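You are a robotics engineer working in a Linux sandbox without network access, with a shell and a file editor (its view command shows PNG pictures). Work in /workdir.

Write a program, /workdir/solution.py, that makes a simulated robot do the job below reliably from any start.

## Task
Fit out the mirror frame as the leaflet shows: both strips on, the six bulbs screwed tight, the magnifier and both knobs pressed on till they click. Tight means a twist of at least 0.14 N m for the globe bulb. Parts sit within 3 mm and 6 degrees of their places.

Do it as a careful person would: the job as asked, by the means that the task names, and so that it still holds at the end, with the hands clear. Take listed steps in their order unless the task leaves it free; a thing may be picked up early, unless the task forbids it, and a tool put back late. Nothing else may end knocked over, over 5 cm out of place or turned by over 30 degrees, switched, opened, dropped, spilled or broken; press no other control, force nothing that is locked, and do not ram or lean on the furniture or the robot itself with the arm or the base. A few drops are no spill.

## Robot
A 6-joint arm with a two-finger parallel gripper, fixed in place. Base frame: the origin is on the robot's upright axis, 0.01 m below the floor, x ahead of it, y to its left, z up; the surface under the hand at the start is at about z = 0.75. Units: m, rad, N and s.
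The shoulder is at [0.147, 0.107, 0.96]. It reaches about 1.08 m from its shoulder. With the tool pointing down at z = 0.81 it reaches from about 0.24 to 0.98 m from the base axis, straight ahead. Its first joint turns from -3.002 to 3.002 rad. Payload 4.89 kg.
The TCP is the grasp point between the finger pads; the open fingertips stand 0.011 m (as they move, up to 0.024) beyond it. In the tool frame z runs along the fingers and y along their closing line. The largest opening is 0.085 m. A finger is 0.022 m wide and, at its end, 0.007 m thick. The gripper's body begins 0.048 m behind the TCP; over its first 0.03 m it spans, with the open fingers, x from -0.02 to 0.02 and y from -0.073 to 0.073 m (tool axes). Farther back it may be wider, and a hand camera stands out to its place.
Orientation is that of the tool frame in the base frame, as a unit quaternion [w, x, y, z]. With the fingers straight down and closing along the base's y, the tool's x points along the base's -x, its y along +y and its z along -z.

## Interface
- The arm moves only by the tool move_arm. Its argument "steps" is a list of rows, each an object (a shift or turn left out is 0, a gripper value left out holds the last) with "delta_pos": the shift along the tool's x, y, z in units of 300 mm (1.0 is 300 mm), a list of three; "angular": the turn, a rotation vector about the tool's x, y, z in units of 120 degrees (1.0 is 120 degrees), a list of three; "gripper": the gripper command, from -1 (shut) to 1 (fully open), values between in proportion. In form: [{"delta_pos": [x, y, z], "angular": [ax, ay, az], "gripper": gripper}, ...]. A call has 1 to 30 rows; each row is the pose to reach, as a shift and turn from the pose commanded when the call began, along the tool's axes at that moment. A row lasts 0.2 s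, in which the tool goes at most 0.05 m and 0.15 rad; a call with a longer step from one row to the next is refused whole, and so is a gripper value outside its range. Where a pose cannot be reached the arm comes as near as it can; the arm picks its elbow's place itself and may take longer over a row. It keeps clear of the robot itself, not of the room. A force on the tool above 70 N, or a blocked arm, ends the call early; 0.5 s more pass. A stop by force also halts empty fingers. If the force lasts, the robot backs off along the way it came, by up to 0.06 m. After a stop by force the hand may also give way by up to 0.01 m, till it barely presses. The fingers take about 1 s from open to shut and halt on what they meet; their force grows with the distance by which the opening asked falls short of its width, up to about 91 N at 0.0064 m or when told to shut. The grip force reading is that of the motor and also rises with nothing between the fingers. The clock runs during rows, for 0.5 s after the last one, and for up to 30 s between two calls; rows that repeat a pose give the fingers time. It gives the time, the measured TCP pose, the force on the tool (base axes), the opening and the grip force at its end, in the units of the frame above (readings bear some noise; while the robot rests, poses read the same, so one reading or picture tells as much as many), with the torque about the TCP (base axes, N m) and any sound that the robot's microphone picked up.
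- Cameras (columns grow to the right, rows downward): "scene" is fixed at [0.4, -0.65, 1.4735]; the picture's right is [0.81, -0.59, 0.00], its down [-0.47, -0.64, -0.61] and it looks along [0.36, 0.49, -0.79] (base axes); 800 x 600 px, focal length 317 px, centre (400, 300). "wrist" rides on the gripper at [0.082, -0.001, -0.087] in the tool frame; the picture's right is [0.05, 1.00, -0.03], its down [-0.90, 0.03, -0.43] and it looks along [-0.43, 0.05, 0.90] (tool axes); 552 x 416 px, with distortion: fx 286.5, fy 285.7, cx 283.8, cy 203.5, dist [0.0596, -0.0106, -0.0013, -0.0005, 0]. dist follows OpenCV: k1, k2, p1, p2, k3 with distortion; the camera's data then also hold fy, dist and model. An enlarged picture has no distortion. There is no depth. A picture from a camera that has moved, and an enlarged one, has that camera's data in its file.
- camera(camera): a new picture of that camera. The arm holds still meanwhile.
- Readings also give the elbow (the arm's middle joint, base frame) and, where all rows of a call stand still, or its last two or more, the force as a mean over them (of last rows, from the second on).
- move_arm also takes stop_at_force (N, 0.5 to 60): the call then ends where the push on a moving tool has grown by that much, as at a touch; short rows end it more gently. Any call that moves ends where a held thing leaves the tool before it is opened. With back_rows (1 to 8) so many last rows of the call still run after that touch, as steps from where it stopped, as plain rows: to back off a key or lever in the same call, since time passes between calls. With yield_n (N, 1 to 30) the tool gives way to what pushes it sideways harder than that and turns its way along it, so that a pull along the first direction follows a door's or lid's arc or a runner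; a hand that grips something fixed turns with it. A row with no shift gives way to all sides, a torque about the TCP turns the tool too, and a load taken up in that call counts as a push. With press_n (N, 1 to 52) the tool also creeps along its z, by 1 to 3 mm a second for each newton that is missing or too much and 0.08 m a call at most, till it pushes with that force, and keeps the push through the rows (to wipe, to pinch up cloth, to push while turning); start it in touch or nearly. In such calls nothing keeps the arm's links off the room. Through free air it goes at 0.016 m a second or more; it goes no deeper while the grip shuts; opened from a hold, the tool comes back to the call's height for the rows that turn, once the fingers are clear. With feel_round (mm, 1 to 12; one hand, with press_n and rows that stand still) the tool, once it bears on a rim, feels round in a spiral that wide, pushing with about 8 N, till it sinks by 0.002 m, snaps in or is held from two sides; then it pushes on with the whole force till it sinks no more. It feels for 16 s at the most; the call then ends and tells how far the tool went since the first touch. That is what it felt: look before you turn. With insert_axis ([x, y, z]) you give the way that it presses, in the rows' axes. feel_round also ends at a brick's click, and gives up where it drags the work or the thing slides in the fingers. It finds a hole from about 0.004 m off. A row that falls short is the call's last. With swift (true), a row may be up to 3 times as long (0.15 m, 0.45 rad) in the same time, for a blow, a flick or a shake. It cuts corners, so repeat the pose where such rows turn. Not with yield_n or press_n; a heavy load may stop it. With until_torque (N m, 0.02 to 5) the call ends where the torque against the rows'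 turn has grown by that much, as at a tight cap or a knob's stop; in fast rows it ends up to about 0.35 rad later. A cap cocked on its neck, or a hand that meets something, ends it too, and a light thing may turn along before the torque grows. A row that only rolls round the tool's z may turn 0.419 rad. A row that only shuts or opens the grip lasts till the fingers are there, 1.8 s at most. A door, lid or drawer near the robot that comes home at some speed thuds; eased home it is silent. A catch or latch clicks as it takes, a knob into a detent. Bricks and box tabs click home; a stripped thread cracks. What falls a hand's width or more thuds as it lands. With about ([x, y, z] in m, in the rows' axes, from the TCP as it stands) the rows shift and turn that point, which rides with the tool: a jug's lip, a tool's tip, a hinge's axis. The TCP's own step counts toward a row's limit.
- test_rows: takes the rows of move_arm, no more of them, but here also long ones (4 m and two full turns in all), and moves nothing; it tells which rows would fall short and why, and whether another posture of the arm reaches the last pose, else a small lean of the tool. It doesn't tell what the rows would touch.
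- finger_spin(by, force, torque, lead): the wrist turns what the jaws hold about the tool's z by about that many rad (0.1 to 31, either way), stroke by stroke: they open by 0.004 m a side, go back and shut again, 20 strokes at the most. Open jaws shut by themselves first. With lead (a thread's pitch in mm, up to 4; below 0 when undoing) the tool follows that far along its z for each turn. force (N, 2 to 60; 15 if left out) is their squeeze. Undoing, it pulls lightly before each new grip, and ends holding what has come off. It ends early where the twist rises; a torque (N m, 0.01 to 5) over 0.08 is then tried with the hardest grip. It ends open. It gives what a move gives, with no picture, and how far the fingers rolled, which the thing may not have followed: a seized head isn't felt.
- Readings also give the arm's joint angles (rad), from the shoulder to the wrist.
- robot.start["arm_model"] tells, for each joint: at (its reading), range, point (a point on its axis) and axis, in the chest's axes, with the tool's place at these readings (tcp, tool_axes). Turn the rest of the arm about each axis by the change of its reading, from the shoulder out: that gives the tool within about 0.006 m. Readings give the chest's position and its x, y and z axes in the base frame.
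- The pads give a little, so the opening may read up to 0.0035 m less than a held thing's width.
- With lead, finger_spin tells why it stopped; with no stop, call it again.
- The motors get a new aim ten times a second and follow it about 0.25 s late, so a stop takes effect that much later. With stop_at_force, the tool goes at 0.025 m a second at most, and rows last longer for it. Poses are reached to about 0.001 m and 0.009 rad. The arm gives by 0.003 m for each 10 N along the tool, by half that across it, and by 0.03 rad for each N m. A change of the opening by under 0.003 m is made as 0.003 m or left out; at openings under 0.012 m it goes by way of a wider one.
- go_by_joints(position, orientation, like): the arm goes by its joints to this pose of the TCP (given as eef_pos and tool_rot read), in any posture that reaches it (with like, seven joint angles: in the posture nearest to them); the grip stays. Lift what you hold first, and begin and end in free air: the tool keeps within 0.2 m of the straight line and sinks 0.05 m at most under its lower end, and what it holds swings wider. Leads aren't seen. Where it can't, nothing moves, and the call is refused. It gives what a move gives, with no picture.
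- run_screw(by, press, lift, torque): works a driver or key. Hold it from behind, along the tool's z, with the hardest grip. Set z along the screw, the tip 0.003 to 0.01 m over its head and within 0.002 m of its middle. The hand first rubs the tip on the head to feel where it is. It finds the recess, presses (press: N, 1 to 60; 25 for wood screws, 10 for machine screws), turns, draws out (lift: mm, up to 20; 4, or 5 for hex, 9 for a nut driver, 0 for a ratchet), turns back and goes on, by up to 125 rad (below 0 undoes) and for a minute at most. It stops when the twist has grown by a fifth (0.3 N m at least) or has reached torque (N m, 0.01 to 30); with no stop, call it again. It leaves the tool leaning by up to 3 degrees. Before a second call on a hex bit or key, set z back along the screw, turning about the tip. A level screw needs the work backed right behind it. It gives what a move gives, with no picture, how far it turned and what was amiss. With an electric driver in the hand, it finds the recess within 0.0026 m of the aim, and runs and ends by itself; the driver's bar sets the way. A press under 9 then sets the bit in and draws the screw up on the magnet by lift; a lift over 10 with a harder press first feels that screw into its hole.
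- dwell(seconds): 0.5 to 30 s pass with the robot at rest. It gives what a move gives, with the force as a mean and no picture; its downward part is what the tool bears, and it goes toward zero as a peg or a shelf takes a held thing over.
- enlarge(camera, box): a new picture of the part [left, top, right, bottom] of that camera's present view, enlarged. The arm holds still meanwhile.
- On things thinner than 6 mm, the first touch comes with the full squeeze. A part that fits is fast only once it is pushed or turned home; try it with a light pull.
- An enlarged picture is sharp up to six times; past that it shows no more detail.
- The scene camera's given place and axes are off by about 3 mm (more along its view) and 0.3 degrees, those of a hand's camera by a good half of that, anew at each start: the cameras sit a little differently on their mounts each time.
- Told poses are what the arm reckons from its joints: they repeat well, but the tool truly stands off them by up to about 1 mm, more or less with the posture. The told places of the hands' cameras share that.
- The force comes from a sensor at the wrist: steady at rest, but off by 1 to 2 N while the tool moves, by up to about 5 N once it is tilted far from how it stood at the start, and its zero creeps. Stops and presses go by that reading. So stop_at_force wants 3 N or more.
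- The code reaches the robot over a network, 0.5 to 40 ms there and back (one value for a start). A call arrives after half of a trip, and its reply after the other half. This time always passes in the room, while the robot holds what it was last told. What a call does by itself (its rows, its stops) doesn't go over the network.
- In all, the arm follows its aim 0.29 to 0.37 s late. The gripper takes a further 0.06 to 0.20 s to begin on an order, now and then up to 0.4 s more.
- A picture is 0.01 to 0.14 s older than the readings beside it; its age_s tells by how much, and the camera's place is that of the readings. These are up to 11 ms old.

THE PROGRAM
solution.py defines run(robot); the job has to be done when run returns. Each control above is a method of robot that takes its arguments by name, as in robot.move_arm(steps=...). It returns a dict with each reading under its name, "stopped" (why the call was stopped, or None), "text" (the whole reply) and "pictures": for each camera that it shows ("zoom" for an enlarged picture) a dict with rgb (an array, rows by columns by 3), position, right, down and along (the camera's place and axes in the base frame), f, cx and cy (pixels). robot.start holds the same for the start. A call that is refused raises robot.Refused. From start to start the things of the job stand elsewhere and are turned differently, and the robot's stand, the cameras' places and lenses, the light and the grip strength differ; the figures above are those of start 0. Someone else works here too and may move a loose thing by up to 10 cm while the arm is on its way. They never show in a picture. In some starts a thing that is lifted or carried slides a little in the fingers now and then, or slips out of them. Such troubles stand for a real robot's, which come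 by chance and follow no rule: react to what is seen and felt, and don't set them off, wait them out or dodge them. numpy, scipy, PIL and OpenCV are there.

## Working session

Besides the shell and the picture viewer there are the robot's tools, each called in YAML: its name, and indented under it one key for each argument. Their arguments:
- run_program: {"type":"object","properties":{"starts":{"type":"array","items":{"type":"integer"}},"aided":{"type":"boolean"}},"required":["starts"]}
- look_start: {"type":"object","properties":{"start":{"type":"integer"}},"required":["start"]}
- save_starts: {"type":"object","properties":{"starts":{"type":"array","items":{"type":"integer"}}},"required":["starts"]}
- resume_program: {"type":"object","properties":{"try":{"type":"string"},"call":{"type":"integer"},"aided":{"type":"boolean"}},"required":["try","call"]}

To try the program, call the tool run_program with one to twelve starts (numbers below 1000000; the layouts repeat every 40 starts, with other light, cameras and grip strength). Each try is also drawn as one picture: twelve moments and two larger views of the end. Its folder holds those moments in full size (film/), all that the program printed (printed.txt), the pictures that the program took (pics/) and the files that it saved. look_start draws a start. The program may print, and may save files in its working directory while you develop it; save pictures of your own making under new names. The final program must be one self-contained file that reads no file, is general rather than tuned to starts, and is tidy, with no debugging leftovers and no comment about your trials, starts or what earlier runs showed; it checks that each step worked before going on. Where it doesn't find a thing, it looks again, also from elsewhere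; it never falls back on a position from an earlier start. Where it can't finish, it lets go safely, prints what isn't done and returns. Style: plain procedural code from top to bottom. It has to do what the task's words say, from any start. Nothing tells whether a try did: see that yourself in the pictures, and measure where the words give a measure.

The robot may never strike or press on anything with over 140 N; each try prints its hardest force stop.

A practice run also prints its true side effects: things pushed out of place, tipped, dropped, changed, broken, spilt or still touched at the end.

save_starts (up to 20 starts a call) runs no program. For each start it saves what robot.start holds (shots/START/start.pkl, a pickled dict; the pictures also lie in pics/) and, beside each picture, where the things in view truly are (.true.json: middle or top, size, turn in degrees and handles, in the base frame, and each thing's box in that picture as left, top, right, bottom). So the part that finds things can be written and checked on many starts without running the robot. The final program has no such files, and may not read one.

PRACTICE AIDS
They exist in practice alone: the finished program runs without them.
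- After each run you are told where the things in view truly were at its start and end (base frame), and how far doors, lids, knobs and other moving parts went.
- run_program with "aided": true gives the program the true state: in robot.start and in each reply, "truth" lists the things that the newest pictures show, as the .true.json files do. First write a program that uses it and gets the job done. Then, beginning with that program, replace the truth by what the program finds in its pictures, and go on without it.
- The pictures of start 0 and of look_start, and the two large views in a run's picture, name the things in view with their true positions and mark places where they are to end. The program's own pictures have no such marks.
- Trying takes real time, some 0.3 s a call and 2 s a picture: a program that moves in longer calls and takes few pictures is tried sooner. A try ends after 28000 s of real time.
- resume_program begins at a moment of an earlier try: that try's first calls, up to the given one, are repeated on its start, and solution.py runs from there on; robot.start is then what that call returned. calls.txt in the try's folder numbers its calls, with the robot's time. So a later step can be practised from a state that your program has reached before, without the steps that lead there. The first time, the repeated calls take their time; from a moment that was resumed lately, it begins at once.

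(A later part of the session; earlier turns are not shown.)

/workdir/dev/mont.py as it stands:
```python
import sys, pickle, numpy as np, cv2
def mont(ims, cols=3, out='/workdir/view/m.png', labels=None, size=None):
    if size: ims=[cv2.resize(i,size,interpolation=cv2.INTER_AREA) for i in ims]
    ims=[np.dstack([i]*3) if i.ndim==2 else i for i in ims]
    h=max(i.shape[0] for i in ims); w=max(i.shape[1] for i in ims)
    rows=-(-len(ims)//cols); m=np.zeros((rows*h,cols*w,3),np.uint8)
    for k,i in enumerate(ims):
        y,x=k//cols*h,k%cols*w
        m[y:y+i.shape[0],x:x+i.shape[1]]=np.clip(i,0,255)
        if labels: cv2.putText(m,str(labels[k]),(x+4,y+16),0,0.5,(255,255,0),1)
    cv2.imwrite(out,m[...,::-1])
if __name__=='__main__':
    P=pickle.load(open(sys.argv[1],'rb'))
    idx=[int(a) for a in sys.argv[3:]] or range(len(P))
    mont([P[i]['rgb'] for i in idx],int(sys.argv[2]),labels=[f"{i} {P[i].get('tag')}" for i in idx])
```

View /workdir/view/m.png

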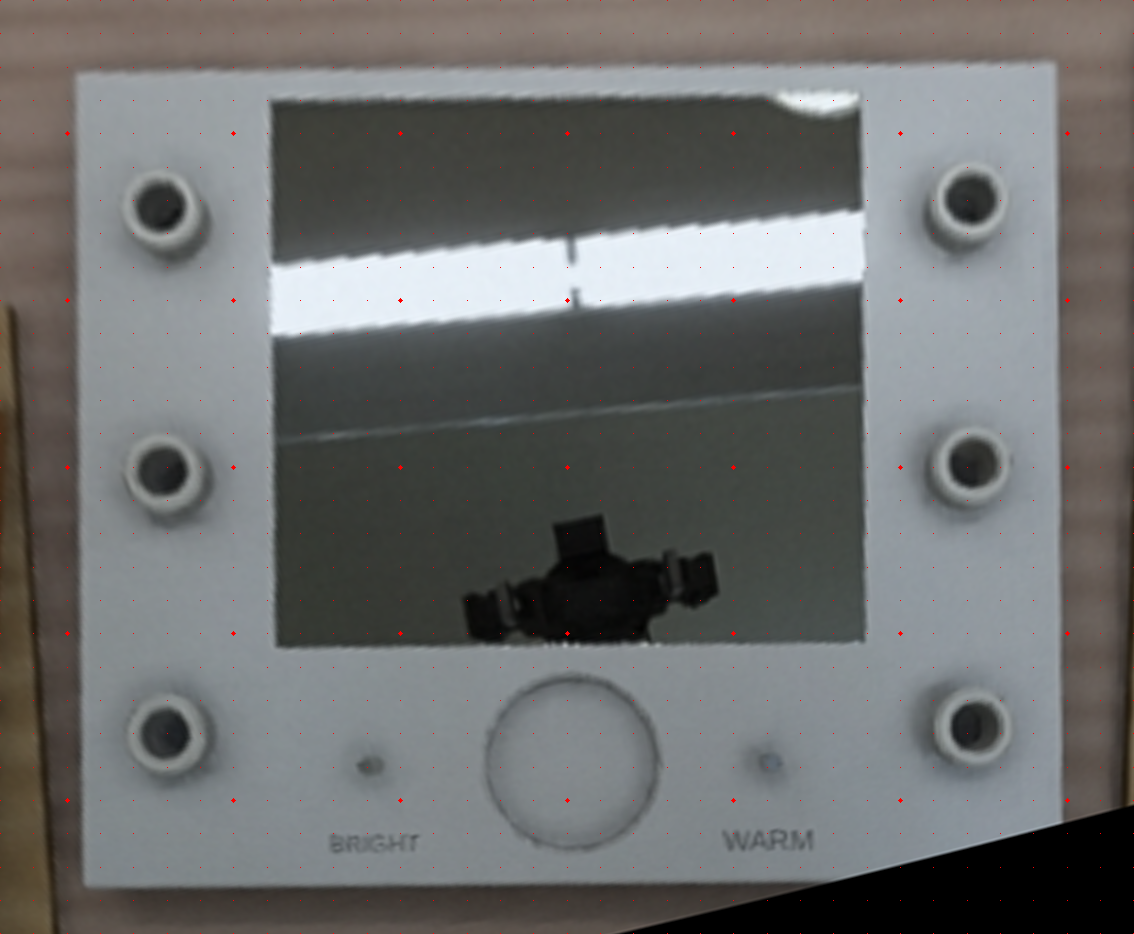

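run_program:
  starts: [0,1,2,3,4,5,7,8,9,10,11,12]
  aided: true

```text
start 0: the program ran to its end; ended at 22 s after 41 calls; force stops 0; side effects: none; picture: runs/004_start0/film.png
truly, at the start (base frame, m): mirror frame middle [0.721, 0.148, 0.769], turned -100.0 degrees; socket strip middle [0.671, 0.373, 0.761], turned 77.0 degrees; socket strip middle [0.711, -0.088, 0.761], turned 89.0 degrees; globe bulb middle [0.551, 0.456, 0.771], turned -102.0 degrees; globe bulb middle [0.712, 0.472, 0.774], turned 155.0 degrees; globe bulb middle [0.804, 0.445, 0.794], turned 36.0 degrees; globe bulb middle [0.592, -0.262, 0.769], turned 31.0 degrees; globe bulb middle [0.7, -0.314, 0.768], turned 150.0 degrees; globe bulb middle [0.823, -0.181, 0.772], turned 96.0 degrees; dimmer knob middle [0.513, -0.24, 0.758], turned -128.0 degrees; magnifier middle [0.649, -0.152, 0.764], turned -12.0 degrees; bulb board middle [0.689, -0.147, 0.762], turned -102.0 degrees
truly, at the end (base frame, m): mirror frame middle [0.721, 0.148, 0.769], turned -100.0 degrees; socket strip middle [0.671, 0.373, 0.761], turned 77.0 degrees; socket strip middle [0.711, -0.088, 0.761], turned 89.0 degrees; globe bulb middle [0.551, 0.456, 0.771], turned -102.0 degrees; globe bulb middle [0.712, 0.472, 0.774], turned 155.0 degrees; globe bulb middle [0.804, 0.445, 0.794], turned 36.0 degrees; globe bulb middle [0.592, -0.262, 0.769], turned 31.0 degrees; globe bulb middle [0.7, -0.314, 0.768], turned 150.0 degrees; globe bulb middle [0.823, -0.181, 0.772], turned 96.0 degrees; dimmer knob middle [0.513, -0.24, 0.758], turned -128.0 degrees; magnifier middle [0.649, -0.152, 0.764], turned -12.0 degrees; bulb board middle [0.689, -0.147, 0.762], turned -102.0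 degrees; soap dispenser middle [0.909, -0.386, 0.832], turned 172.0 degrees

start 1: the program ran to its end; ended at 23 s after 41 calls; force stops 0; side effects: none; picture: runs/004_start1/film.png
truly, at the start (base frame, m): mirror frame middle [0.636, 0.102, 0.757], turned -171.0 degrees; socket strip middle [0.571, 0.357, 0.75], turned 65.0 degrees; socket strip middle [0.508, -0.113, 0.75], turned 86.0 degrees; globe bulb middle [0.569, 0.51, 0.783], turned 128.0 degrees; globe bulb middle [0.681, 0.531, 0.755], turned 123.0 degrees; globe bulb middle [0.692, 0.399, 0.762], turned 107.0 degrees; dimmer knob middle [0.798, 0.402, 0.747], turned -31.0 degrees; globe bulb middle [0.641, -0.322, 0.756], turned 5.0 degrees; globe bulb middle [0.514, -0.294, 0.755], turned -44.0 degrees; globe bulb middle [0.77, -0.138, 0.756], turned -88.0 degrees; dimmer knob middle [0.489, -0.164, 0.753], turned -150.0 degrees; magnifier middle [0.451, -0.199, 0.751], turned -5.0 degrees; bulb board middle [0.61, 0.414, 0.751], turned -115.0 degrees
truly, at the end (base frame, m): mirror frame middle [0.636, 0.102, 0.757], turned -171.0 degrees; socket strip middle [0.571, 0.357, 0.75], turned 65.0 degrees; socket strip middle [0.508, -0.113, 0.75], turned 86.0 degrees; globe bulb middle [0.569, 0.51, 0.783], turned 128.0 degrees; globe bulb middle [0.681, 0.531, 0.755], turned 123.0 degrees; globe bulb middle [0.692, 0.399, 0.762], turned 107.0 degrees; dimmer knob middle [0.798, 0.402, 0.747], turned -31.0 degrees; globe bulb middle [0.641, -0.322, 0.756], turned 5.0 degrees; globe bulb middle [0.514, -0.294, 0.755], turned -44.0 degrees; globe bulb middle [0.77, -0.138, 0.756], turned -88.0 degrees; dimmer knob middle [0.489, -0.164, 0.753], turned -150.0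 degrees; magnifier middle [0.451, -0.199, 0.751], turned -5.0 degrees; bulb board middle [0.61, 0.414, 0.751], turned -115.0 degrees

start 2: the program ran to its end; ended at 22 s after 41 calls; force stops 0; side effects: none; picture: runs/004_start2/film.png
truly, at the start (base frame, m): mirror frame middle [0.663, 0.171, 0.769], turned -98.0 degrees; socket strip middle [0.613, 0.408, 0.761], turned 85.0 degrees; socket strip middle [0.679, -0.041, 0.761], turned 88.0 degrees; globe bulb middle [0.593, 0.519, 0.773], turned -24.0 degrees; globe bulb middle [0.585, 0.658, 0.768], turned 67.0 degrees; globe bulb middle [0.727, 0.481, 0.774], turned 37.0 degrees; dimmer knob middle [0.5, 0.504, 0.764], turned 69.0 degrees; globe bulb middle [0.568, -0.132, 0.774], turned 12.0 degrees; globe bulb middle [0.605, -0.279, 0.768], turned -145.0 degrees; globe bulb middle [0.81, -0.203, 0.768], turned -98.0 degrees; dimmer knob middle [0.622, -0.151, 0.764], turned -120.0 degrees; magnifier middle [0.696, -0.117, 0.764], turned -33.0 degrees; bulb board middle [0.619, 0.482, 0.762], turned -95.0 degrees
truly, at the end (base frame, m): mirror frame middle [0.663, 0.171, 0.769], turned -98.0 degrees; socket strip middle [0.613, 0.408, 0.761], turned 85.0 degrees; socket strip middle [0.679, -0.041, 0.761], turned 88.0 degrees; globe bulb middle [0.593, 0.519, 0.773], turned -24.0 degrees; globe bulb middle [0.585, 0.658, 0.768], turned 67.0 degrees; globe bulb middle [0.727, 0.481, 0.774], turned 37.0 degrees; dimmer knob middle [0.5, 0.504, 0.764], turned 69.0 degrees; globe bulb middle [0.568, -0.132, 0.774], turned 12.0 degrees; globe bulb middle [0.605, -0.279, 0.768], turned -145.0 degrees; globe bulb middle [0.81, -0.203, 0.768], turned -98.0 degrees; dimmer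 knob middle [0.622, -0.151, 0.764], turned -120.0 degrees; magnifier middle [0.696, -0.117, 0.764], turned -33.0 degrees; bulb board middle [0.619, 0.482, 0.762], turned -95.0 degrees; micellar water bottle middle [0.799, 0.733, 0.818], turned 53.0 degrees

start 3: the program ran to its end; ended at 22 s after 41 calls; force stops 0; side effects: none; picture: runs/004_start3/film.png
truly, at the start (base frame, m): mirror frame middle [0.662, 0.107, 0.765], turned -169.0 degrees; socket strip middle [0.657, 0.36, 0.758], turned 67.0 degrees; socket strip middle [0.564, -0.107, 0.758], turned 89.0 degrees; globe bulb middle [0.487, 0.5, 0.763], turned -154.0 degrees; globe bulb middle [0.812, 0.499, 0.764], turned 22.0 degrees; globe bulb middle [0.771, 0.388, 0.769], turned -72.0 degrees; dimmer knob middle [0.656, 0.419, 0.761], turned 78.0 degrees; globe bulb middle [0.473, -0.292, 0.772], turned -58.0 degrees; globe bulb middle [0.579, -0.317, 0.763], turned -59.0 degrees; globe bulb middle [0.638, -0.311, 0.764], turned 97.0 degrees; dimmer knob middle [0.532, -0.155, 0.761], turned -105.0 degrees; magnifier middle [0.63, -0.171, 0.761], turned -81.0 degrees
truly, at the end (base frame, m): mirror frame middle [0.662, 0.107, 0.765], turned -169.0 degrees; socket strip middle [0.657, 0.36, 0.758], turned 67.0 degrees; socket strip middle [0.564, -0.107, 0.758], turned 89.0 degrees; globe bulb middle [0.487, 0.5, 0.763], turned -154.0 degrees; globe bulb middle [0.812, 0.499, 0.764], turned 22.0 degrees; globe bulb middle [0.771, 0.388, 0.769], turned -72.0 degrees; dimmer knob middle [0.656, 0.419, 0.761], turned 78.0 degrees; dimmer knob middle [0.532, -0.155, 0.761], turned -105.0 degrees; magnifier middle [0.63, -0.171, 0.761], turned -81.0 degrees;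 bulb board middle [0.681, 0.412, 0.759], turned -117.0 degrees; water jug middle [0.938, 0.591, 0.831], turned 121.0 degrees

start 4: the program ran to its end; ended at 24 s after 41 calls; force stops 0; side effects: none; picture: runs/004_start4/film.png
truly, at the start (base frame, m): mirror frame middle [0.536, 0.099, 0.752], turned -98.0 degrees; socket strip middle [0.522, 0.321, 0.744], turned 84.0 degrees; socket strip middle [0.482, -0.134, 0.744], turned 92.0 degrees; globe bulb middle [0.567, 0.403, 0.757], turned 26.0 degrees; globe bulb middle [0.453, 0.413, 0.757], turned -112.0 degrees; globe bulb middle [0.624, 0.465, 0.781], turned 112.0 degrees; dimmer knob middle [0.48, 0.376, 0.748], turned -154.0 degrees; globe bulb middle [0.349, -0.194, 0.756], turned 110.0 degrees; globe bulb middle [0.379, -0.322, 0.759], turned -120.0 degrees; globe bulb middle [0.69, -0.331, 0.751], turned -17.0 degrees; dimmer knob middle [0.412, -0.209, 0.748], turned -118.0 degrees; magnifier middle [0.477, -0.212, 0.748], turned 169.0 degrees; bulb board middle [0.53, 0.398, 0.746], turned -96.0 degrees
truly, at the end (base frame, m): mirror frame middle [0.536, 0.099, 0.752], turned -98.0 degrees; socket strip middle [0.522, 0.321, 0.744], turned 84.0 degrees; socket strip middle [0.482, -0.134, 0.744], turned 92.0 degrees; globe bulb middle [0.567, 0.403, 0.757], turned 26.0 degrees; globe bulb middle [0.453, 0.413, 0.757], turned -112.0 degrees; globe bulb middle [0.624, 0.465, 0.781], turned 112.0 degrees; dimmer knob middle [0.48, 0.376, 0.748], turned -154.0 degrees; globe bulb middle [0.349, -0.194, 0.756], turned 110.0 degrees; globe bulb middle [0.379, -0.322, 0.759], turned -120.0 degrees; globe bulb middle [0.69, -0.331, 0.751], turned -17.0 degrees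; dimmer knob middle [0.412, -0.209, 0.748], turned -118.0 degrees; magnifier middle [0.477, -0.212, 0.748], turned 169.0 degrees; bulb board middle [0.53, 0.398, 0.746], turned -96.0 degrees

start 5: the program ran to its end; ended at 24 s after 41 calls; force stops 0; side effects: none; picture: runs/004_start5/film.png
truly, at the start (base frame, m): mirror frame middle [0.688, 0.206, 0.761], turned -83.0 degrees; socket strip middle [0.665, 0.427, 0.754], turned -75.0 degrees; socket strip middle [0.666, -0.008, 0.754], turned 108.0 degrees; globe bulb middle [0.46, 0.631, 0.76], turned 143.0 degrees; globe bulb middle [0.584, 0.506, 0.767], turned 122.0 degrees; globe bulb middle [0.718, 0.582, 0.79], turned -124.0 degrees; dimmer knob middle [0.694, 0.503, 0.757], turned 143.0 degrees; globe bulb middle [0.624, -0.145, 0.77], turned -161.0 degrees; globe bulb middle [0.701, -0.229, 0.762], turned -20.0 degrees; globe bulb middle [0.546, -0.143, 0.763], turned -55.0 degrees; dimmer knob middle [0.574, -0.163, 0.757], turned 39.0 degrees; magnifier middle [0.781, -0.197, 0.754], turned 142.0 degrees; bulb board middle [0.684, -0.092, 0.755], turned -74.0 degrees
truly, at the end (base frame, m): mirror frame middle [0.688, 0.206, 0.761], turned -83.0 degrees; socket strip middle [0.665, 0.427, 0.754], turned -75.0 degrees; socket strip middle [0.666, -0.008, 0.754], turned 108.0 degrees; globe bulb middle [0.46, 0.631, 0.76], turned 143.0 degrees; globe bulb middle [0.584, 0.506, 0.767], turned 122.0 degrees; globe bulb middle [0.718, 0.582, 0.79], turned -124.0 degrees; dimmer knob middle [0.694, 0.503, 0.757], turned 143.0 degrees; globe bulb middle [0.624, -0.145, 0.77], turned -161.0 degrees; globe bulb middle [0.701, -0.229, 0.762], turned -20.0 degrees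; globe bulb middle [0.546, -0.143, 0.763], turned -55.0 degrees; dimmer knob middle [0.574, -0.163, 0.757], turned 39.0 degrees; magnifier middle [0.781, -0.197, 0.754], turned 142.0 degrees; bulb board middle [0.684, -0.092, 0.755], turned -74.0 degrees; water jug middle [0.985, -0.242, 0.826], turned 67.0 degrees

start 7: the program ran to its end; ended at 23 s after 41 calls; force stops 0; side effects: none; picture: runs/004_start7/film.png
truly, at the start (base frame, m): mirror frame middle [0.507, 0.203, 0.767], turned -91.0 degrees; socket strip middle [0.429, 0.418, 0.76], turned -82.0 degrees; socket strip middle [0.509, -0.02, 0.76], turned -91.0 degrees; globe bulb middle [0.345, 0.617, 0.765], turned 141.0 degrees; globe bulb middle [0.373, 0.484, 0.771], turned -99.0 degrees; globe bulb middle [0.573, 0.537, 0.771], turned 170.0 degrees; dimmer knob middle [0.551, 0.626, 0.762], turned -172.0 degrees; globe bulb middle [0.419, -0.094, 0.771], turned 136.0 degrees; globe bulb middle [0.519, -0.221, 0.773], turned -176.0 degrees; globe bulb middle [0.653, -0.173, 0.766], turned 60.0 degrees; dimmer knob middle [0.508, -0.191, 0.761], turned 25.0 degrees; magnifier middle [0.543, -0.095, 0.763], turned -80.0 degrees; bulb board middle [0.483, 0.507, 0.761], turned -82.0 degrees; mirror leaflet middle [0.848, 0.236, 0.881], turned -91.0 degrees
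truly, at the end (base frame, m): mirror frame middle [0.507, 0.203, 0.767], turned -91.0 degrees; socket strip middle [0.429, 0.418, 0.76], turned -82.0 degrees; socket strip middle [0.509, -0.02, 0.76], turned -91.0 degrees; globe bulb middle [0.345, 0.617, 0.765], turned 141.0 degrees; globe bulb middle [0.373, 0.484, 0.771], turned -99.0 degrees; globe bulb middle [0.573, 0.537, 0.771], turned 170.0 degrees; dimmer knob middle [0.551, 0.626, 0.762], turned -172.0 degrees; globe bulb middle [0.653, -0.173, 0.766], turned 60.0 degrees; magnifier middle [0.543, -0.095, 0.763], turned -80.0 degrees; bulb board middle [0.483, 0.507, 0.761], turned -82.0 degrees

start 8: the program ran to its end; ended at 23 s after 41 calls; force stops 0; side effects: none; picture: runs/004_start8/film.png
truly, at the start (base frame, m): mirror frame middle [0.664, 0.239, 0.76], turned 3.0 degrees; socket strip middle [0.657, 0.454, 0.752], turned 84.0 degrees; socket strip middle [0.665, 0.005, 0.752], turned -86.0 degrees; globe bulb middle [0.618, 0.664, 0.761], turned 16.0 degrees; globe bulb middle [0.619, 0.528, 0.765], turned -155.0 degrees; globe bulb middle [0.748, 0.6, 0.789], turned -10.0 degrees; dimmer knob middle [0.54, 0.528, 0.756], turned 146.0 degrees; globe bulb middle [0.529, -0.107, 0.763], turned -115.0 degrees; globe bulb middle [0.541, -0.245, 0.759], turned -107.0 degrees; globe bulb middle [0.855, -0.166, 0.759], turned 70.0 degrees; dimmer knob middle [0.525, -0.006, 0.756], turned 162.0 degrees; magnifier middle [0.705, -0.065, 0.756], turned 109.0 degrees; bulb board middle [0.655, 0.536, 0.754], turned -97.0 degrees
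truly, at the end (base frame, m): mirror frame middle [0.664, 0.239, 0.76], turned 3.0 degrees; socket strip middle [0.657, 0.454, 0.752], turned 84.0 degrees; socket strip middle [0.665, 0.005, 0.752], turned -86.0 degrees; globe bulb middle [0.618, 0.664, 0.761], turned 16.0 degrees; globe bulb middle [0.619, 0.528, 0.765], turned -155.0 degrees; globe bulb middle [0.748, 0.6, 0.789], turned -10.0 degrees; dimmer knob middle [0.54, 0.528, 0.756], turned 146.0 degrees; globe bulb middle [0.529, -0.107, 0.763], turned -115.0 degrees; globe bulb middle [0.541, -0.245, 0.759], turned -107.0 degrees; bulb board middle [0.655, 0.536, 0.754], turned -97.0 degrees

start 9: the program ran to its end; ended at 21 s after 41 calls; force stops 0; side effects: none; picture: runs/004_start9/film.png
truly, at the start (base frame, m): mirror frame middle [0.638, 0.216, 0.752], turned -89.0 degrees; socket strip middle [0.638, 0.462, 0.745], turned 108.0 degrees; socket strip middle [0.556, 0.001, 0.745], turned 79.0 degrees; globe bulb middle [0.505, 0.52, 0.757], turned -170.0 degrees; globe bulb middle [0.593, 0.606, 0.781], turned -95.0 degrees; globe bulb middle [0.689, 0.556, 0.758], turned -65.0 degrees; dimmer knob middle [0.587, 0.519, 0.748], turned 6.0 degrees; globe bulb middle [0.505, -0.099, 0.764], turned 90.0 degrees; globe bulb middle [0.563, -0.144, 0.781], turned 157.0 degrees; globe bulb middle [0.646, -0.147, 0.781], turned -79.0 degrees; dimmer knob middle [0.746, -0.127, 0.742], turned -110.0 degrees; magnifier middle [0.599, -0.087, 0.748], turned 160.0 degrees; bulb board middle [0.616, 0.534, 0.746], turned -72.0 degrees
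truly, at the end (base frame, m): mirror frame middle [0.638, 0.216, 0.752], turned -89.0 degrees; socket strip middle [0.638, 0.462, 0.745], turned 108.0 degrees; socket strip middle [0.556, 0.001, 0.745], turned 79.0 degrees; globe bulb middle [0.505, 0.52, 0.757], turned -170.0 degrees; globe bulb middle [0.593, 0.606, 0.781], turned -95.0 degrees; globe bulb middle [0.689, 0.556, 0.758], turned -65.0 degrees; dimmer knob middle [0.587, 0.519, 0.748], turned 6.0 degrees; globe bulb middle [0.505, -0.099, 0.764], turned 90.0 degrees; globe bulb middle [0.563, -0.144, 0.781], turned 157.0 degrees; globe bulb middle [0.646, -0.147, 0.781], turned -79.0 degrees; dimmer knob middle [0.746, -0.127, 0.742], turned -110.0 degrees; magnifier middle [0.599, -0.087, 0.748], turned 160.0 degrees; bulb board middle [0.616, 0.534, 0.746], turned -72.0 degrees

start 10: the program ran to its end; ended at 24 s after 41 calls; force stops 0; side effects: none; picture: runs/004_start10/film.png
truly, at the start (base frame, m): mirror frame middle [0.636, 0.038, 0.765], turned -102.0 degrees; socket strip middle [0.601, 0.26, 0.757], turned 89.0 degrees; socket strip middle [0.573, -0.169, 0.757], turned 87.0 degrees; globe bulb middle [0.753, 0.343, 0.765], turned 101.0 degrees; globe bulb middle [0.58, 0.324, 0.77], turned -159.0 degrees; globe bulb middle [0.687, 0.405, 0.793], turned -112.0 degrees; dimmer knob middle [0.488, 0.356, 0.761], turned -125.0 degrees; globe bulb middle [0.491, -0.246, 0.77], turned 83.0 degrees; globe bulb middle [0.548, -0.414, 0.764], turned -128.0 degrees; globe bulb middle [0.402, -0.281, 0.766], turned 65.0 degrees; dimmer knob middle [0.409, -0.105, 0.754], turned 97.0 degrees; magnifier middle [0.586, -0.271, 0.761], turned 88.0 degrees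; bulb board middle [0.596, 0.339, 0.759], turned -96.0 degrees; bulb board middle [0.555, -0.251, 0.759], turned -96.0 degrees
truly, at the end (base frame, m): mirror frame middle [0.636, 0.038, 0.765], turned -102.0 degrees; socket strip middle [0.601, 0.26, 0.757], turned 89.0 degrees; socket strip middle [0.573, -0.169, 0.757], turned 87.0 degrees; globe bulb middle [0.753, 0.343, 0.765], turned 101.0 degrees; globe bulb middle [0.58, 0.324, 0.77], turned -159.0 degrees; globe bulb middle [0.687, 0.405, 0.793], turned -112.0 degrees; dimmer knob middle [0.488, 0.356, 0.761], turned -125.0 degrees; globe bulb middle [0.491, -0.246, 0.77], turned 83.0 degrees; globe bulb middle [0.548, -0.414, 0.764], turned -128.0 degrees; globe bulb middle [0.402, -0.281, 0.766], turned 65.0 degrees; dimmer knob middle [0.409, -0.105, 0.754], turned 97.0 degrees; magnifier middle [0.586, -0.271, 0.761], turned 88.0 degrees; bulb board middle [0.555, -0.251, 0.759], turned -96.0 degrees; mirror leaflet middle [0.917, -0.125, 0.878], turned -82.0 degrees

start 11: the program ran to its end; ended at 22 s after 41 calls; force stops 0; side effects: none; picture: runs/004_start11/film.png
truly, at the start (base frame, m): mirror frame middle [0.587, 0.027, 0.756], turned -107.0 degrees; socket strip middle [0.593, 0.252, 0.749], turned 78.0 degrees; socket strip middle [0.525, -0.186, 0.749], turned 63.0 degrees; globe bulb middle [0.554, 0.479, 0.755], turned 96.0 degrees; globe bulb middle [0.565, 0.337, 0.761], turned 146.0 degrees; globe bulb middle [0.668, 0.321, 0.765], turned -159.0 degrees; dimmer knob middle [0.437, 0.256, 0.747], turned 110.0 degrees; globe bulb middle [0.382, -0.329, 0.757], turned 1.0 degrees; globe bulb middle [0.457, -0.387, 0.755], turned -104.0 degrees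; globe bulb middle [0.532, -0.343, 0.782], turned -53.0 degrees; dimmer knob middle [0.425, -0.241, 0.752], turned 40.0 degrees; magnifier middle [0.535, -0.264, 0.752], turned -81.0 degrees; bulb board middle [0.494, -0.248, 0.751], turned -117.0 degrees; ribbed beaker middle [0.708, -0.33, 0.814], turned -125.0 degrees; mirror leaflet middle [0.892, -0.061, 0.871], turned -102.0 degrees
truly, at the end (base frame, m): mirror frame middle [0.587, 0.027, 0.756], turned -107.0 degrees; socket strip middle [0.593, 0.252, 0.749], turned 78.0 degrees; socket strip middle [0.525, -0.186, 0.749], turned 63.0 degrees; globe bulb middle [0.554, 0.479, 0.755], turned 96.0 degrees; globe bulb middle [0.565, 0.337, 0.761], turned 146.0 degrees; globe bulb middle [0.668, 0.321, 0.765], turned -159.0 degrees; dimmer knob middle [0.437, 0.256, 0.747], turned 110.0 degrees; globe bulb middle [0.382, -0.329, 0.757], turned 1.0 degrees; globe bulb middle [0.457, -0.387, 0.755], turned -104.0 degrees; globe bulb middle [0.532, -0.343, 0.782], turned -53.0 degrees; dimmer knob middle [0.425, -0.241, 0.752], turned 40.0 degrees; magnifier middle [0.535, -0.264, 0.752], turned -81.0 degrees; ribbed beaker middle [0.708, -0.33, 0.814], turned -125.0 degrees; bulb board middle [0.494, -0.248, 0.751], turned -117.0 degrees; mirror leaflet middle [0.892, -0.061, 0.871], turned -102.0 degrees

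start 12: the program ran to its end; ended at 23 s after 41 calls; force stops 0; side effects: none; picture: runs/004_start12/film.png
truly, at the start (base frame, m): mirror frame middle [0.754, 0.055, 0.748], turned -91.0 degrees; socket strip middle [0.726, 0.309, 0.741], turned 78.0 degrees; socket strip middle [0.682, -0.16, 0.741], turned 73.0 degrees; globe bulb middle [0.74, 0.396, 0.752], turned 33.0 degrees; globe bulb middle [0.605, 0.457, 0.751], turned 39.0 degrees; globe bulb middle [0.812, 0.436, 0.774], turned -44.0 degrees; dimmer knob middle [0.681, 0.245, 0.739], turned 171.0 degrees; globe bulb middle [0.512, -0.237, 0.747], turned -150.0 degrees; globe bulb middle [0.609, -0.34, 0.755], turned -125.0 degrees; globe bulb middle [0.856, -0.302, 0.747], turned -6.0 degrees; dimmer knob middle [0.521, -0.288, 0.739], turned 6.0 degrees; magnifier middle [0.635, -0.206, 0.744], turned -2.0 degrees; bulb board middle [0.723, 0.386, 0.742], turned -102.0 degrees
truly, at the end (base frame, m): mirror frame middle [0.754, 0.055, 0.748], turned -91.0 degrees; socket strip middle [0.726, 0.309, 0.741], turned 78.0 degrees; socket strip middle [0.682, -0.16, 0.741], turned 73.0 degrees; globe bulb middle [0.74, 0.396, 0.752], turned 33.0 degrees; globe bulb middle [0.605, 0.457, 0.751], turned 39.0 degrees; globe bulb middle [0.812, 0.436, 0.774], turned -44.0 degrees; dimmer knob middle [0.681, 0.245, 0.739], turned 171.0 degrees; globe bulb middle [0.512, -0.237, 0.747], turned -150.0 degrees; globe bulb middle [0.609, -0.34, 0.755], turned -125.0 degrees; globe bulb middle [0.856, -0.302, 0.747], turned -6.0 degrees; dimmer knob middle [0.521, -0.288, 0.739], turned 6.0 degrees; magnifier middle [0.635, -0.206, 0.744], turned -2.0 degrees; bulb board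 middle [0.723, 0.386, 0.742], turned -102.0 degrees
```

run_program:
  starts: [13,14,15,16,17,18,19]
  aided: true

```text
start 13: the program ran to its end; ended at 24 s after 41 calls; force stops 0; side effects: none; picture: runs/005_start13/film.png
truly, at the start (base frame, m): mirror frame middle [0.508, 0.301, 0.751], turned 177.0 degrees; socket strip middle [0.438, 0.517, 0.744], turned -110.0 degrees; socket strip middle [0.478, 0.061, 0.744], turned 113.0 degrees; globe bulb middle [0.364, 0.649, 0.756], turned 166.0 degrees; globe bulb middle [0.497, 0.63, 0.756], turned 36.0 degrees; globe bulb middle [0.574, 0.57, 0.757], turned -93.0 degrees; dimmer knob middle [0.603, 0.732, 0.745], turned 131.0 degrees; globe bulb middle [0.491, -0.033, 0.756], turned 13.0 degrees; globe bulb middle [0.719, -0.065, 0.751], turned 47.0 degrees; globe bulb middle [0.614, -0.052, 0.78], turned -155.0 degrees; dimmer knob middle [0.625, 0.041, 0.747], turned 94.0 degrees; magnifier middle [0.555, -0.013, 0.747], turned 161.0 degrees; bulb board middle [0.512, -0.004, 0.745], turned -73.0 degrees; mirror leaflet middle [0.864, 0.283, 0.865], turned -82.0 degrees
truly, at the end (base frame, m): mirror frame middle [0.508, 0.301, 0.751], turned 177.0 degrees; socket strip middle [0.438, 0.517, 0.744], turned -110.0 degrees; socket strip middle [0.478, 0.061, 0.744], turned 113.0 degrees; globe bulb middle [0.364, 0.649, 0.756], turned 166.0 degrees; globe bulb middle [0.497, 0.63, 0.756], turned 36.0 degrees; globe bulb middle [0.574, 0.57, 0.757], turned -93.0 degrees; dimmer knob middle [0.603, 0.732, 0.745], turned 131.0 degrees; globe bulb middle [0.491, -0.033, 0.756], turned 13.0 degrees; globe bulb middle [0.719, -0.065, 0.751], turned 47.0 degrees;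 globe bulb middle [0.614, -0.052, 0.78], turned -155.0 degrees; dimmer knob middle [0.625, 0.041, 0.747], turned 94.0 degrees; magnifier middle [0.555, -0.013, 0.747], turned 161.0 degrees; water jug middle [0.782, 0.79, 0.816], turned 72.0 degrees; bulb board middle [0.487, 0.607, 0.745], turned -93.0 degrees

start 14: the program ran to its end; ended at 23 s after 41 calls; force stops 0; side effects: none; picture: runs/005_start14/film.png
truly, at the start (base frame, m): mirror frame middle [0.63, 0.288, 0.755], turned 176.0 degrees; socket strip middle [0.608, 0.488, 0.748], turned 87.0 degrees; socket strip middle [0.621, 0.046, 0.748], turned 98.0 degrees; globe bulb middle [0.433, 0.687, 0.754], turned -1.0 degrees; globe bulb middle [0.6, 0.581, 0.76], turned -12.0 degrees; globe bulb middle [0.676, 0.649, 0.784], turned 108.0 degrees; dimmer knob middle [0.504, 0.699, 0.748], turned 65.0 degrees; globe bulb middle [0.489, -0.056, 0.758], turned -71.0 degrees; globe bulb middle [0.683, -0.135, 0.782], turned 50.0 degrees; globe bulb middle [0.81, -0.05, 0.754], turned -12.0 degrees; dimmer knob middle [0.601, -0.008, 0.751], turned 63.0 degrees; magnifier middle [0.668, -0.046, 0.751], turned 121.0 degrees; bulb board middle [0.632, -0.031, 0.749], turned -82.0 degrees
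truly, at the end (base frame, m): mirror frame middle [0.63, 0.288, 0.755], turned 176.0 degrees; socket strip middle [0.608, 0.488, 0.748], turned 87.0 degrees; socket strip middle [0.621, 0.046, 0.748], turned 98.0 degrees; globe bulb middle [0.433, 0.687, 0.754], turned -1.0 degrees; globe bulb middle [0.6, 0.581, 0.76], turned -12.0 degrees; globe bulb middle [0.676, 0.649, 0.784], turned 108.0 degrees; dimmer knob middle [0.504, 0.699, 0.748], turned 65.0 degrees; globe bulb middle [0.489, -0.056, 0.758], turned -71.0 degrees; globe bulb middle [0.683, -0.135, 0.782], turned 50.0 degrees; globe bulb middle [0.81, -0.05, 0.754], turned -12.0 degrees; dimmer knob middle [0.601, -0.008, 0.751], turned 63.0 degrees; magnifier middle [0.668, -0.046, 0.751], turned 121.0 degrees; bulb board middle [0.632, -0.031, 0.749], turned -82.0 degrees

start 15: the program ran to its end; ended at 23 s after 41 calls; force stops 0; side effects: none; picture: runs/005_start15/film.png
truly, at the start (base frame, m): mirror frame middle [0.725, 0.205, 0.763], turned -93.0 degrees; socket strip middle [0.558, 0.382, 0.754], turned 179.0 degrees; socket strip middle [0.646, -0.012, 0.756], turned 70.0 degrees; globe bulb middle [0.706, 0.418, 0.768], turned 153.0 degrees; globe bulb middle [0.742, 0.502, 0.768], turned 107.0 degrees; globe bulb middle [0.785, 0.559, 0.789], turned 50.0 degrees; dimmer knob middle [0.561, 0.544, 0.753], turned 140.0 degrees; globe bulb middle [0.476, -0.12, 0.762], turned 161.0 degrees; globe bulb middle [0.659, -0.172, 0.789], turned 8.0 degrees; globe bulb middle [0.799, -0.112, 0.764], turned 148.0 degrees; dimmer knob middle [0.763, -0.214, 0.757], turned -75.0 degrees; magnifier middle [0.707, -0.097, 0.759], turned -162.0 degrees
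truly, at the end (base frame, m): mirror frame middle [0.725, 0.205, 0.763], turned -93.0 degrees; socket strip middle [0.558, 0.382, 0.754], turned 179.0 degrees; globe bulb middle [0.706, 0.418, 0.768], turned 153.0 degrees; globe bulb middle [0.742, 0.502, 0.768], turned 107.0 degrees; globe bulb middle [0.785, 0.559, 0.789], turned 50.0 degrees; dimmer knob middle [0.561, 0.544, 0.753], turned 140.0 degrees; globe bulb middle [0.476, -0.12, 0.762], turned 161.0 degrees; globe bulb middle [0.659, -0.172, 0.789], turned 8.0 degrees; bulb board middle [0.704, 0.493, 0.757], turned -93.0 degrees

start 16: the program ran to its end; ended at 23 s after 41 calls; force stops 0; side effects: none; picture: runs/005_start16/film.png
truly, at the start (base frame, m): mirror frame middle [0.647, 0.233, 0.754], turned -94.0 degrees; socket strip middle [0.559, 0.431, 0.747], turned 94.0 degrees; socket strip middle [0.609, 0.017, 0.747], turned 89.0 degrees; globe bulb middle [0.588, 0.487, 0.758], turned -83.0 degrees; globe bulb middle [0.572, 0.625, 0.753], turned -160.0 degrees; globe bulb middle [0.623, 0.571, 0.779], turned -62.0 degrees; dimmer knob middle [0.696, 0.53, 0.745], turned -61.0 degrees; globe bulb middle [0.526, -0.143, 0.753], turned 119.0 degrees; globe bulb middle [0.717, -0.18, 0.755], turned -23.0 degrees; globe bulb middle [0.816, -0.106, 0.753], turned 22.0 degrees; dimmer knob middle [0.604, -0.19, 0.745], turned -174.0 degrees; magnifier middle [0.711, -0.078, 0.75], turned 148.0 degrees; bulb board middle [0.554, 0.498, 0.748], turned -86.0 degrees
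truly, at the end (base frame, m): mirror frame middle [0.647, 0.233, 0.754], turned -94.0 degrees; socket strip middle [0.559, 0.431, 0.747], turned 94.0 degrees; socket strip middle [0.609, 0.017, 0.747], turned 89.0 degrees; globe bulb middle [0.588, 0.487, 0.758], turned -83.0 degrees; globe bulb middle [0.572, 0.625, 0.753], turned -160.0 degrees; globe bulb middle [0.623, 0.571, 0.779], turned -62.0 degrees; dimmer knob middle [0.696, 0.53, 0.745], turned -61.0 degrees; globe bulb middle [0.526, -0.143, 0.753], turned 119.0 degrees; globe bulb middle [0.717, -0.18, 0.755], turned -23.0 degrees; globe bulb middle [0.816, -0.106, 0.753], turned 22.0 degrees; dimmer knob middle [0.604, -0.19, 0.745], turned -174.0 degrees; magnifier middle [0.711, -0.078, 0.75], turned 148.0 degrees; micellar water bottle middle [0.821, 0.533, 0.805], turned 28.0 degrees; bulb board middle [0.554, 0.498, 0.748], turned -86.0 degrees

start 17: the program ran to its end; ended at 22 s after 41 calls; force stops 0; side effects: none; picture: runs/005_start17/film.png
truly, at the start (base frame, m): mirror frame middle [0.518, 0.25, 0.766], turned -82.0 degrees; socket strip middle [0.446, 0.491, 0.759], turned 102.0 degrees; socket strip middle [0.48, 0.035, 0.759], turned -91.0 degrees; globe bulb middle [0.269, 0.676, 0.765], turned 153.0 degrees; globe bulb middle [0.644, 0.604, 0.765], turned -48.0 degrees; globe bulb middle [0.495, 0.655, 0.794], turned -93.0 degrees; dimmer knob middle [0.425, 0.549, 0.762], turned 36.0 degrees; globe bulb middle [0.396, -0.169, 0.774], turned -72.0 degrees; globe bulb middle [0.69, -0.026, 0.765], turned 47.0 degrees; globe bulb middle [0.697, -0.143, 0.765], turned -26.0 degrees; dimmer knob middle [0.398, -0.055, 0.762], turned 149.0 degrees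; magnifier middle [0.534, -0.057, 0.762], turned -21.0 degrees; bulb board middle [0.425, 0.568, 0.76], turned -81.0 degrees
truly, at the end (base frame, m): mirror frame middle [0.518, 0.25, 0.766], turned -82.0 degrees; socket strip middle [0.446, 0.491, 0.759], turned 102.0 degrees; socket strip middle [0.48, 0.035, 0.759], turned -91.0 degrees; globe bulb middle [0.269, 0.676, 0.765], turned 153.0 degrees; globe bulb middle [0.644, 0.604, 0.765], turned -48.0 degrees; globe bulb middle [0.495, 0.655, 0.794], turned -93.0 degrees; dimmer knob middle [0.425, 0.549, 0.762], turned 36.0 degrees; globe bulb middle [0.396, -0.169, 0.774], turned -72.0 degrees; globe bulb middle [0.69, -0.026, 0.765], turned 47.0 degrees; globe bulb middle [0.697, -0.143, 0.765], turned -26.0 degrees; dimmer knob middle [0.398, -0.055, 0.762], turned 149.0 degrees; magnifier middle [0.534, -0.057, 0.762], turned -21.0 degrees; ribbed beaker middle [0.722, 0.786, 0.822], turned -54.0 degrees; bulb board middle [0.425, 0.568, 0.76], turned -81.0 degrees; mirror leaflet middle [0.816, 0.305, 0.88], turned -73.0 degrees

start 18: the program ran to its end; ended at 22 s after 41 calls; force stops 0; side effects: none; picture: runs/005_start18/film.png
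truly, at the start (base frame, m): mirror frame middle [0.701, 0.17, 0.76], turned -162.0 degrees; socket strip middle [0.711, 0.401, 0.753], turned 101.0 degrees; socket strip middle [0.678, -0.094, 0.753], turned 74.0 degrees; globe bulb middle [0.588, 0.556, 0.761], turned -156.0 degrees; globe bulb middle [0.695, 0.486, 0.765], turned 42.0 degrees; globe bulb middle [0.751, 0.555, 0.787], turned -173.0 degrees; dimmer knob middle [0.52, 0.49, 0.751], turned -61.0 degrees; globe bulb middle [0.538, -0.232, 0.759], turned 125.0 degrees; globe bulb middle [0.692, -0.254, 0.767], turned -59.0 degrees; globe bulb middle [0.816, -0.165, 0.763], turned -140.0 degrees; dimmer knob middle [0.539, -0.126, 0.751], turned -152.0 degrees; magnifier middle [0.68, -0.167, 0.756], turned 168.0 degrees
truly, at the end (base frame, m): mirror frame middle [0.701, 0.17, 0.76], turned -162.0 degrees; socket strip middle [0.711, 0.401, 0.753], turned 101.0 degrees; socket strip middle [0.678, -0.094, 0.753], turned 74.0 degrees; globe bulb middle [0.588, 0.556, 0.761], turned -156.0 degrees; globe bulb middle [0.695, 0.486, 0.765], turned 42.0 degrees; globe bulb middle [0.751, 0.555, 0.787], turned -173.0 degrees; dimmer knob middle [0.52, 0.49, 0.751], turned -61.0 degrees; globe bulb middle [0.538, -0.232, 0.759], turned 125.0 degrees; globe bulb middle [0.692, -0.254, 0.767], turned -59.0 degrees; globe bulb middle [0.816, -0.165, 0.763], turned -140.0 degrees; dimmer knob middle [0.539, -0.126, 0.751], turned -152.0 degrees; magnifier middle [0.68, -0.167, 0.756], turned 168.0 degrees; bulb board middle [0.699, 0.464, 0.754], turned -72.0 degrees

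start 19: the program ran to its end; ended at 24 s after 41 calls; force stops 0; side effects: none; picture: runs/005_start19/film.png
truly, at the start (base frame, m): mirror frame middle [0.715, 0.075, 0.751], turned 102.0 degrees; socket strip middle [0.735, 0.294, 0.744], turned 99.0 degrees; socket strip middle [0.635, -0.137, 0.744], turned -80.0 degrees; globe bulb middle [0.579, 0.48, 0.749], turned 170.0 degrees; globe bulb middle [0.636, 0.37, 0.755], turned -163.0 degrees; globe bulb middle [0.786, 0.438, 0.776], turned -1.0 degrees; dimmer knob middle [0.736, 0.373, 0.747], turned 137.0 degrees; globe bulb middle [0.572, -0.286, 0.776], turned 99.0 degrees; globe bulb middle [0.635, -0.323, 0.751], turned 2.0 degrees; globe bulb middle [0.724, -0.352, 0.749], turned -108.0 degrees; dimmer knob middle [0.526, -0.226, 0.747], turned -1.0 degrees; magnifier middle [0.627, -0.199, 0.747], turned -146.0 degrees
truly, at the end (base frame, m): mirror frame middle [0.715, 0.075, 0.751], turned 102.0 degrees; socket strip middle [0.735, 0.294, 0.744], turned 99.0 degrees; socket strip middle [0.635, -0.137, 0.744], turned -80.0 degrees; globe bulb middle [0.579, 0.48, 0.749], turned 170.0 degrees; globe bulb middle [0.636, 0.37, 0.755], turned -163.0 degrees; globe bulb middle [0.786, 0.438, 0.776], turned -1.0 degrees; dimmer knob middle [0.736, 0.373, 0.747], turned 137.0 degrees; globe bulb middle [0.572, -0.286, 0.776], turned 99.0 degrees; globe bulb middle [0.635, -0.323, 0.751], turned 2.0 degrees; globe bulb middle [0.724, -0.352, 0.749], turned -108.0 degrees; dimmer knob middle [0.526, -0.226, 0.747], turned -1.0 degrees; magnifier middle [0.627, -0.199, 0.747], turned -146.0 degrees; bulb board middle [0.724, 0.36, 0.745], turned -81.0 degrees
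```

```bash
cd /workdir
cat > dev/data.py <<'EOF'
import pickle, json, glob, numpy as np
STARTS=[s for s in range(20) if s!=6]
def survey(s): return pickle.load(open(glob.glob(f'/workdir/runs/00[45]_start{s}/pics.pkl')[0],'rb'))
def truth(s, P=None):
    th=list((P or survey(s))[0]['all'])
    for c in ['scene','wrist']: th+=json.load(open(f'/workdir/shots/{s}/pics/000_{c}.true.json'))['things']
    out=[]
    for t in th:
        if not any(o['name']==t['name'] and np.linalg.norm(np.subtract(o['centre'],t['centre']))<0.02 for o in out): out.append(t)
    return out
EOF
python3 - <<'EOF'
import sys; sys.path.insert(0,'/workdir/dev')
from data import *
from collections import Counter
for s in STARTS:
    T=truth(s); f=[t for t in T if t['name']=='mirror frame'][0]
    parts=[t for t in T if t['name'] in('globe bulb','dimmer knob','magnifier','socket strip')]
    o=[]
    for t in T:
        if t not in parts and t['name'] not in('mirror frame','bulb board'):
            d=min(np.linalg.norm(np.subtract(p['centre'],t['centre'])[:2]) for p in parts)
            o.append(f"{t['name'].split()[-1]} {np.round(np.subtract(t['centre'],f['centre'])[:2],2)} x{t['centre'][0]:.2f} h{t['size'][2]:.2f} d{d:.2f}"+(f" yaw{t['yaw']}" if 'leaf' in t['name'] else ''))
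    print(s,len(parts),'; '.join(o))
EOF
python3 dev/mont.py runs/005_start13/pics.pkl 3 4 8 12 16 20 24 17 18 19
```

```text
0 11 dispenser [ 0.19 -0.53] x0.91 h0.17 d0.22
1 11 leaflet [ 0.31 -0.07] x0.94 h0.27 d0.24 yaw-90.0
2 11 leaflet [0.31 0.04] x0.97 h0.27 d0.37 yaw-99.0; bottle [0.14 0.56] x0.80 h0.14 d0.23
3 11 dispenser [ 0.14 -0.5 ] x0.80 h0.17 d0.18; leaflet [ 0.29 -0.02] x0.95 h0.27 d0.35 yaw-93.0; jug [0.28 0.48] x0.94 h0.17 d0.16
4 11 dispenser [ 0.27 -0.32] x0.80 h0.17 d0.16; leaflet [0.33 0.03] x0.87 h0.27 d0.40 yaw-106.0
5 11 leaflet [0.3  0.07] x0.99 h0.27 d0.36 yaw-79.0; jug [ 0.3  -0.45] x0.98 h0.17 d0.21
7 11 leaflet [0.34 0.03] x0.85 h0.27 d0.41 yaw-91.0
8 11 leaflet [ 0.33 -0.01] x0.99 h0.27 d0.40 yaw-88.0
9 11 bottle [ 0.22 -0.42] x0.86 h0.14 d0.14; dispenser [ 0.21 -0.27] x0.85 h0.17 d0.13; leaflet [0.32 0.03] x0.95 h0.27 d0.39 yaw-108.0
10 11 dispenser [0.05 0.52] x0.68 h0.17 d0.16; leaflet [ 0.28 -0.16] x0.92 h0.27 d0.35 yaw-82.0
11 11 beaker [ 0.12 -0.36] x0.71 h0.15 d0.18; dispenser [0.18 0.53] x0.77 h0.17 d0.23; leaflet [ 0.31 -0.09] x0.89 h0.27 d0.39 yaw-102.0
12 11 
13 11 leaflet [ 0.36 -0.02] x0.86 h0.27 d0.34 yaw-82.0; jug [0.27 0.49] x0.78 h0.17 d0.19
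14 11 jug [0.18 0.52] x0.81 h0.17 d0.21; leaflet [0.3  0.01] x0.93 h0.27 d0.36 yaw-83.0
15 11 bottle [-0.11 -0.55] x0.61 h0.14 d0.17; dispenser [ 0.08 -0.57] x0.81 h0.17 d0.16
16 11 bottle [0.17 0.3 ] x0.82 h0.14 d0.13; leaflet [ 0.32 -0.  ] x0.97 h0.27 d0.37 yaw-86.0
17 11 dispenser [ 0.36 -0.36] x0.88 h0.17 d0.19; leaflet [0.3  0.05] x0.82 h0.27 d0.34 yaw-73.0; beaker [0.2  0.54] x0.72 h0.15 d0.20
18 11 bottle [ 0.16 -0.55] x0.86 h0.14 d0.21
19 11 bottle [-0.1  -0.56] x0.61 h0.14 d0.16; dispenser [ 0.17 -0.31] x0.89 h0.17 d0.20
```

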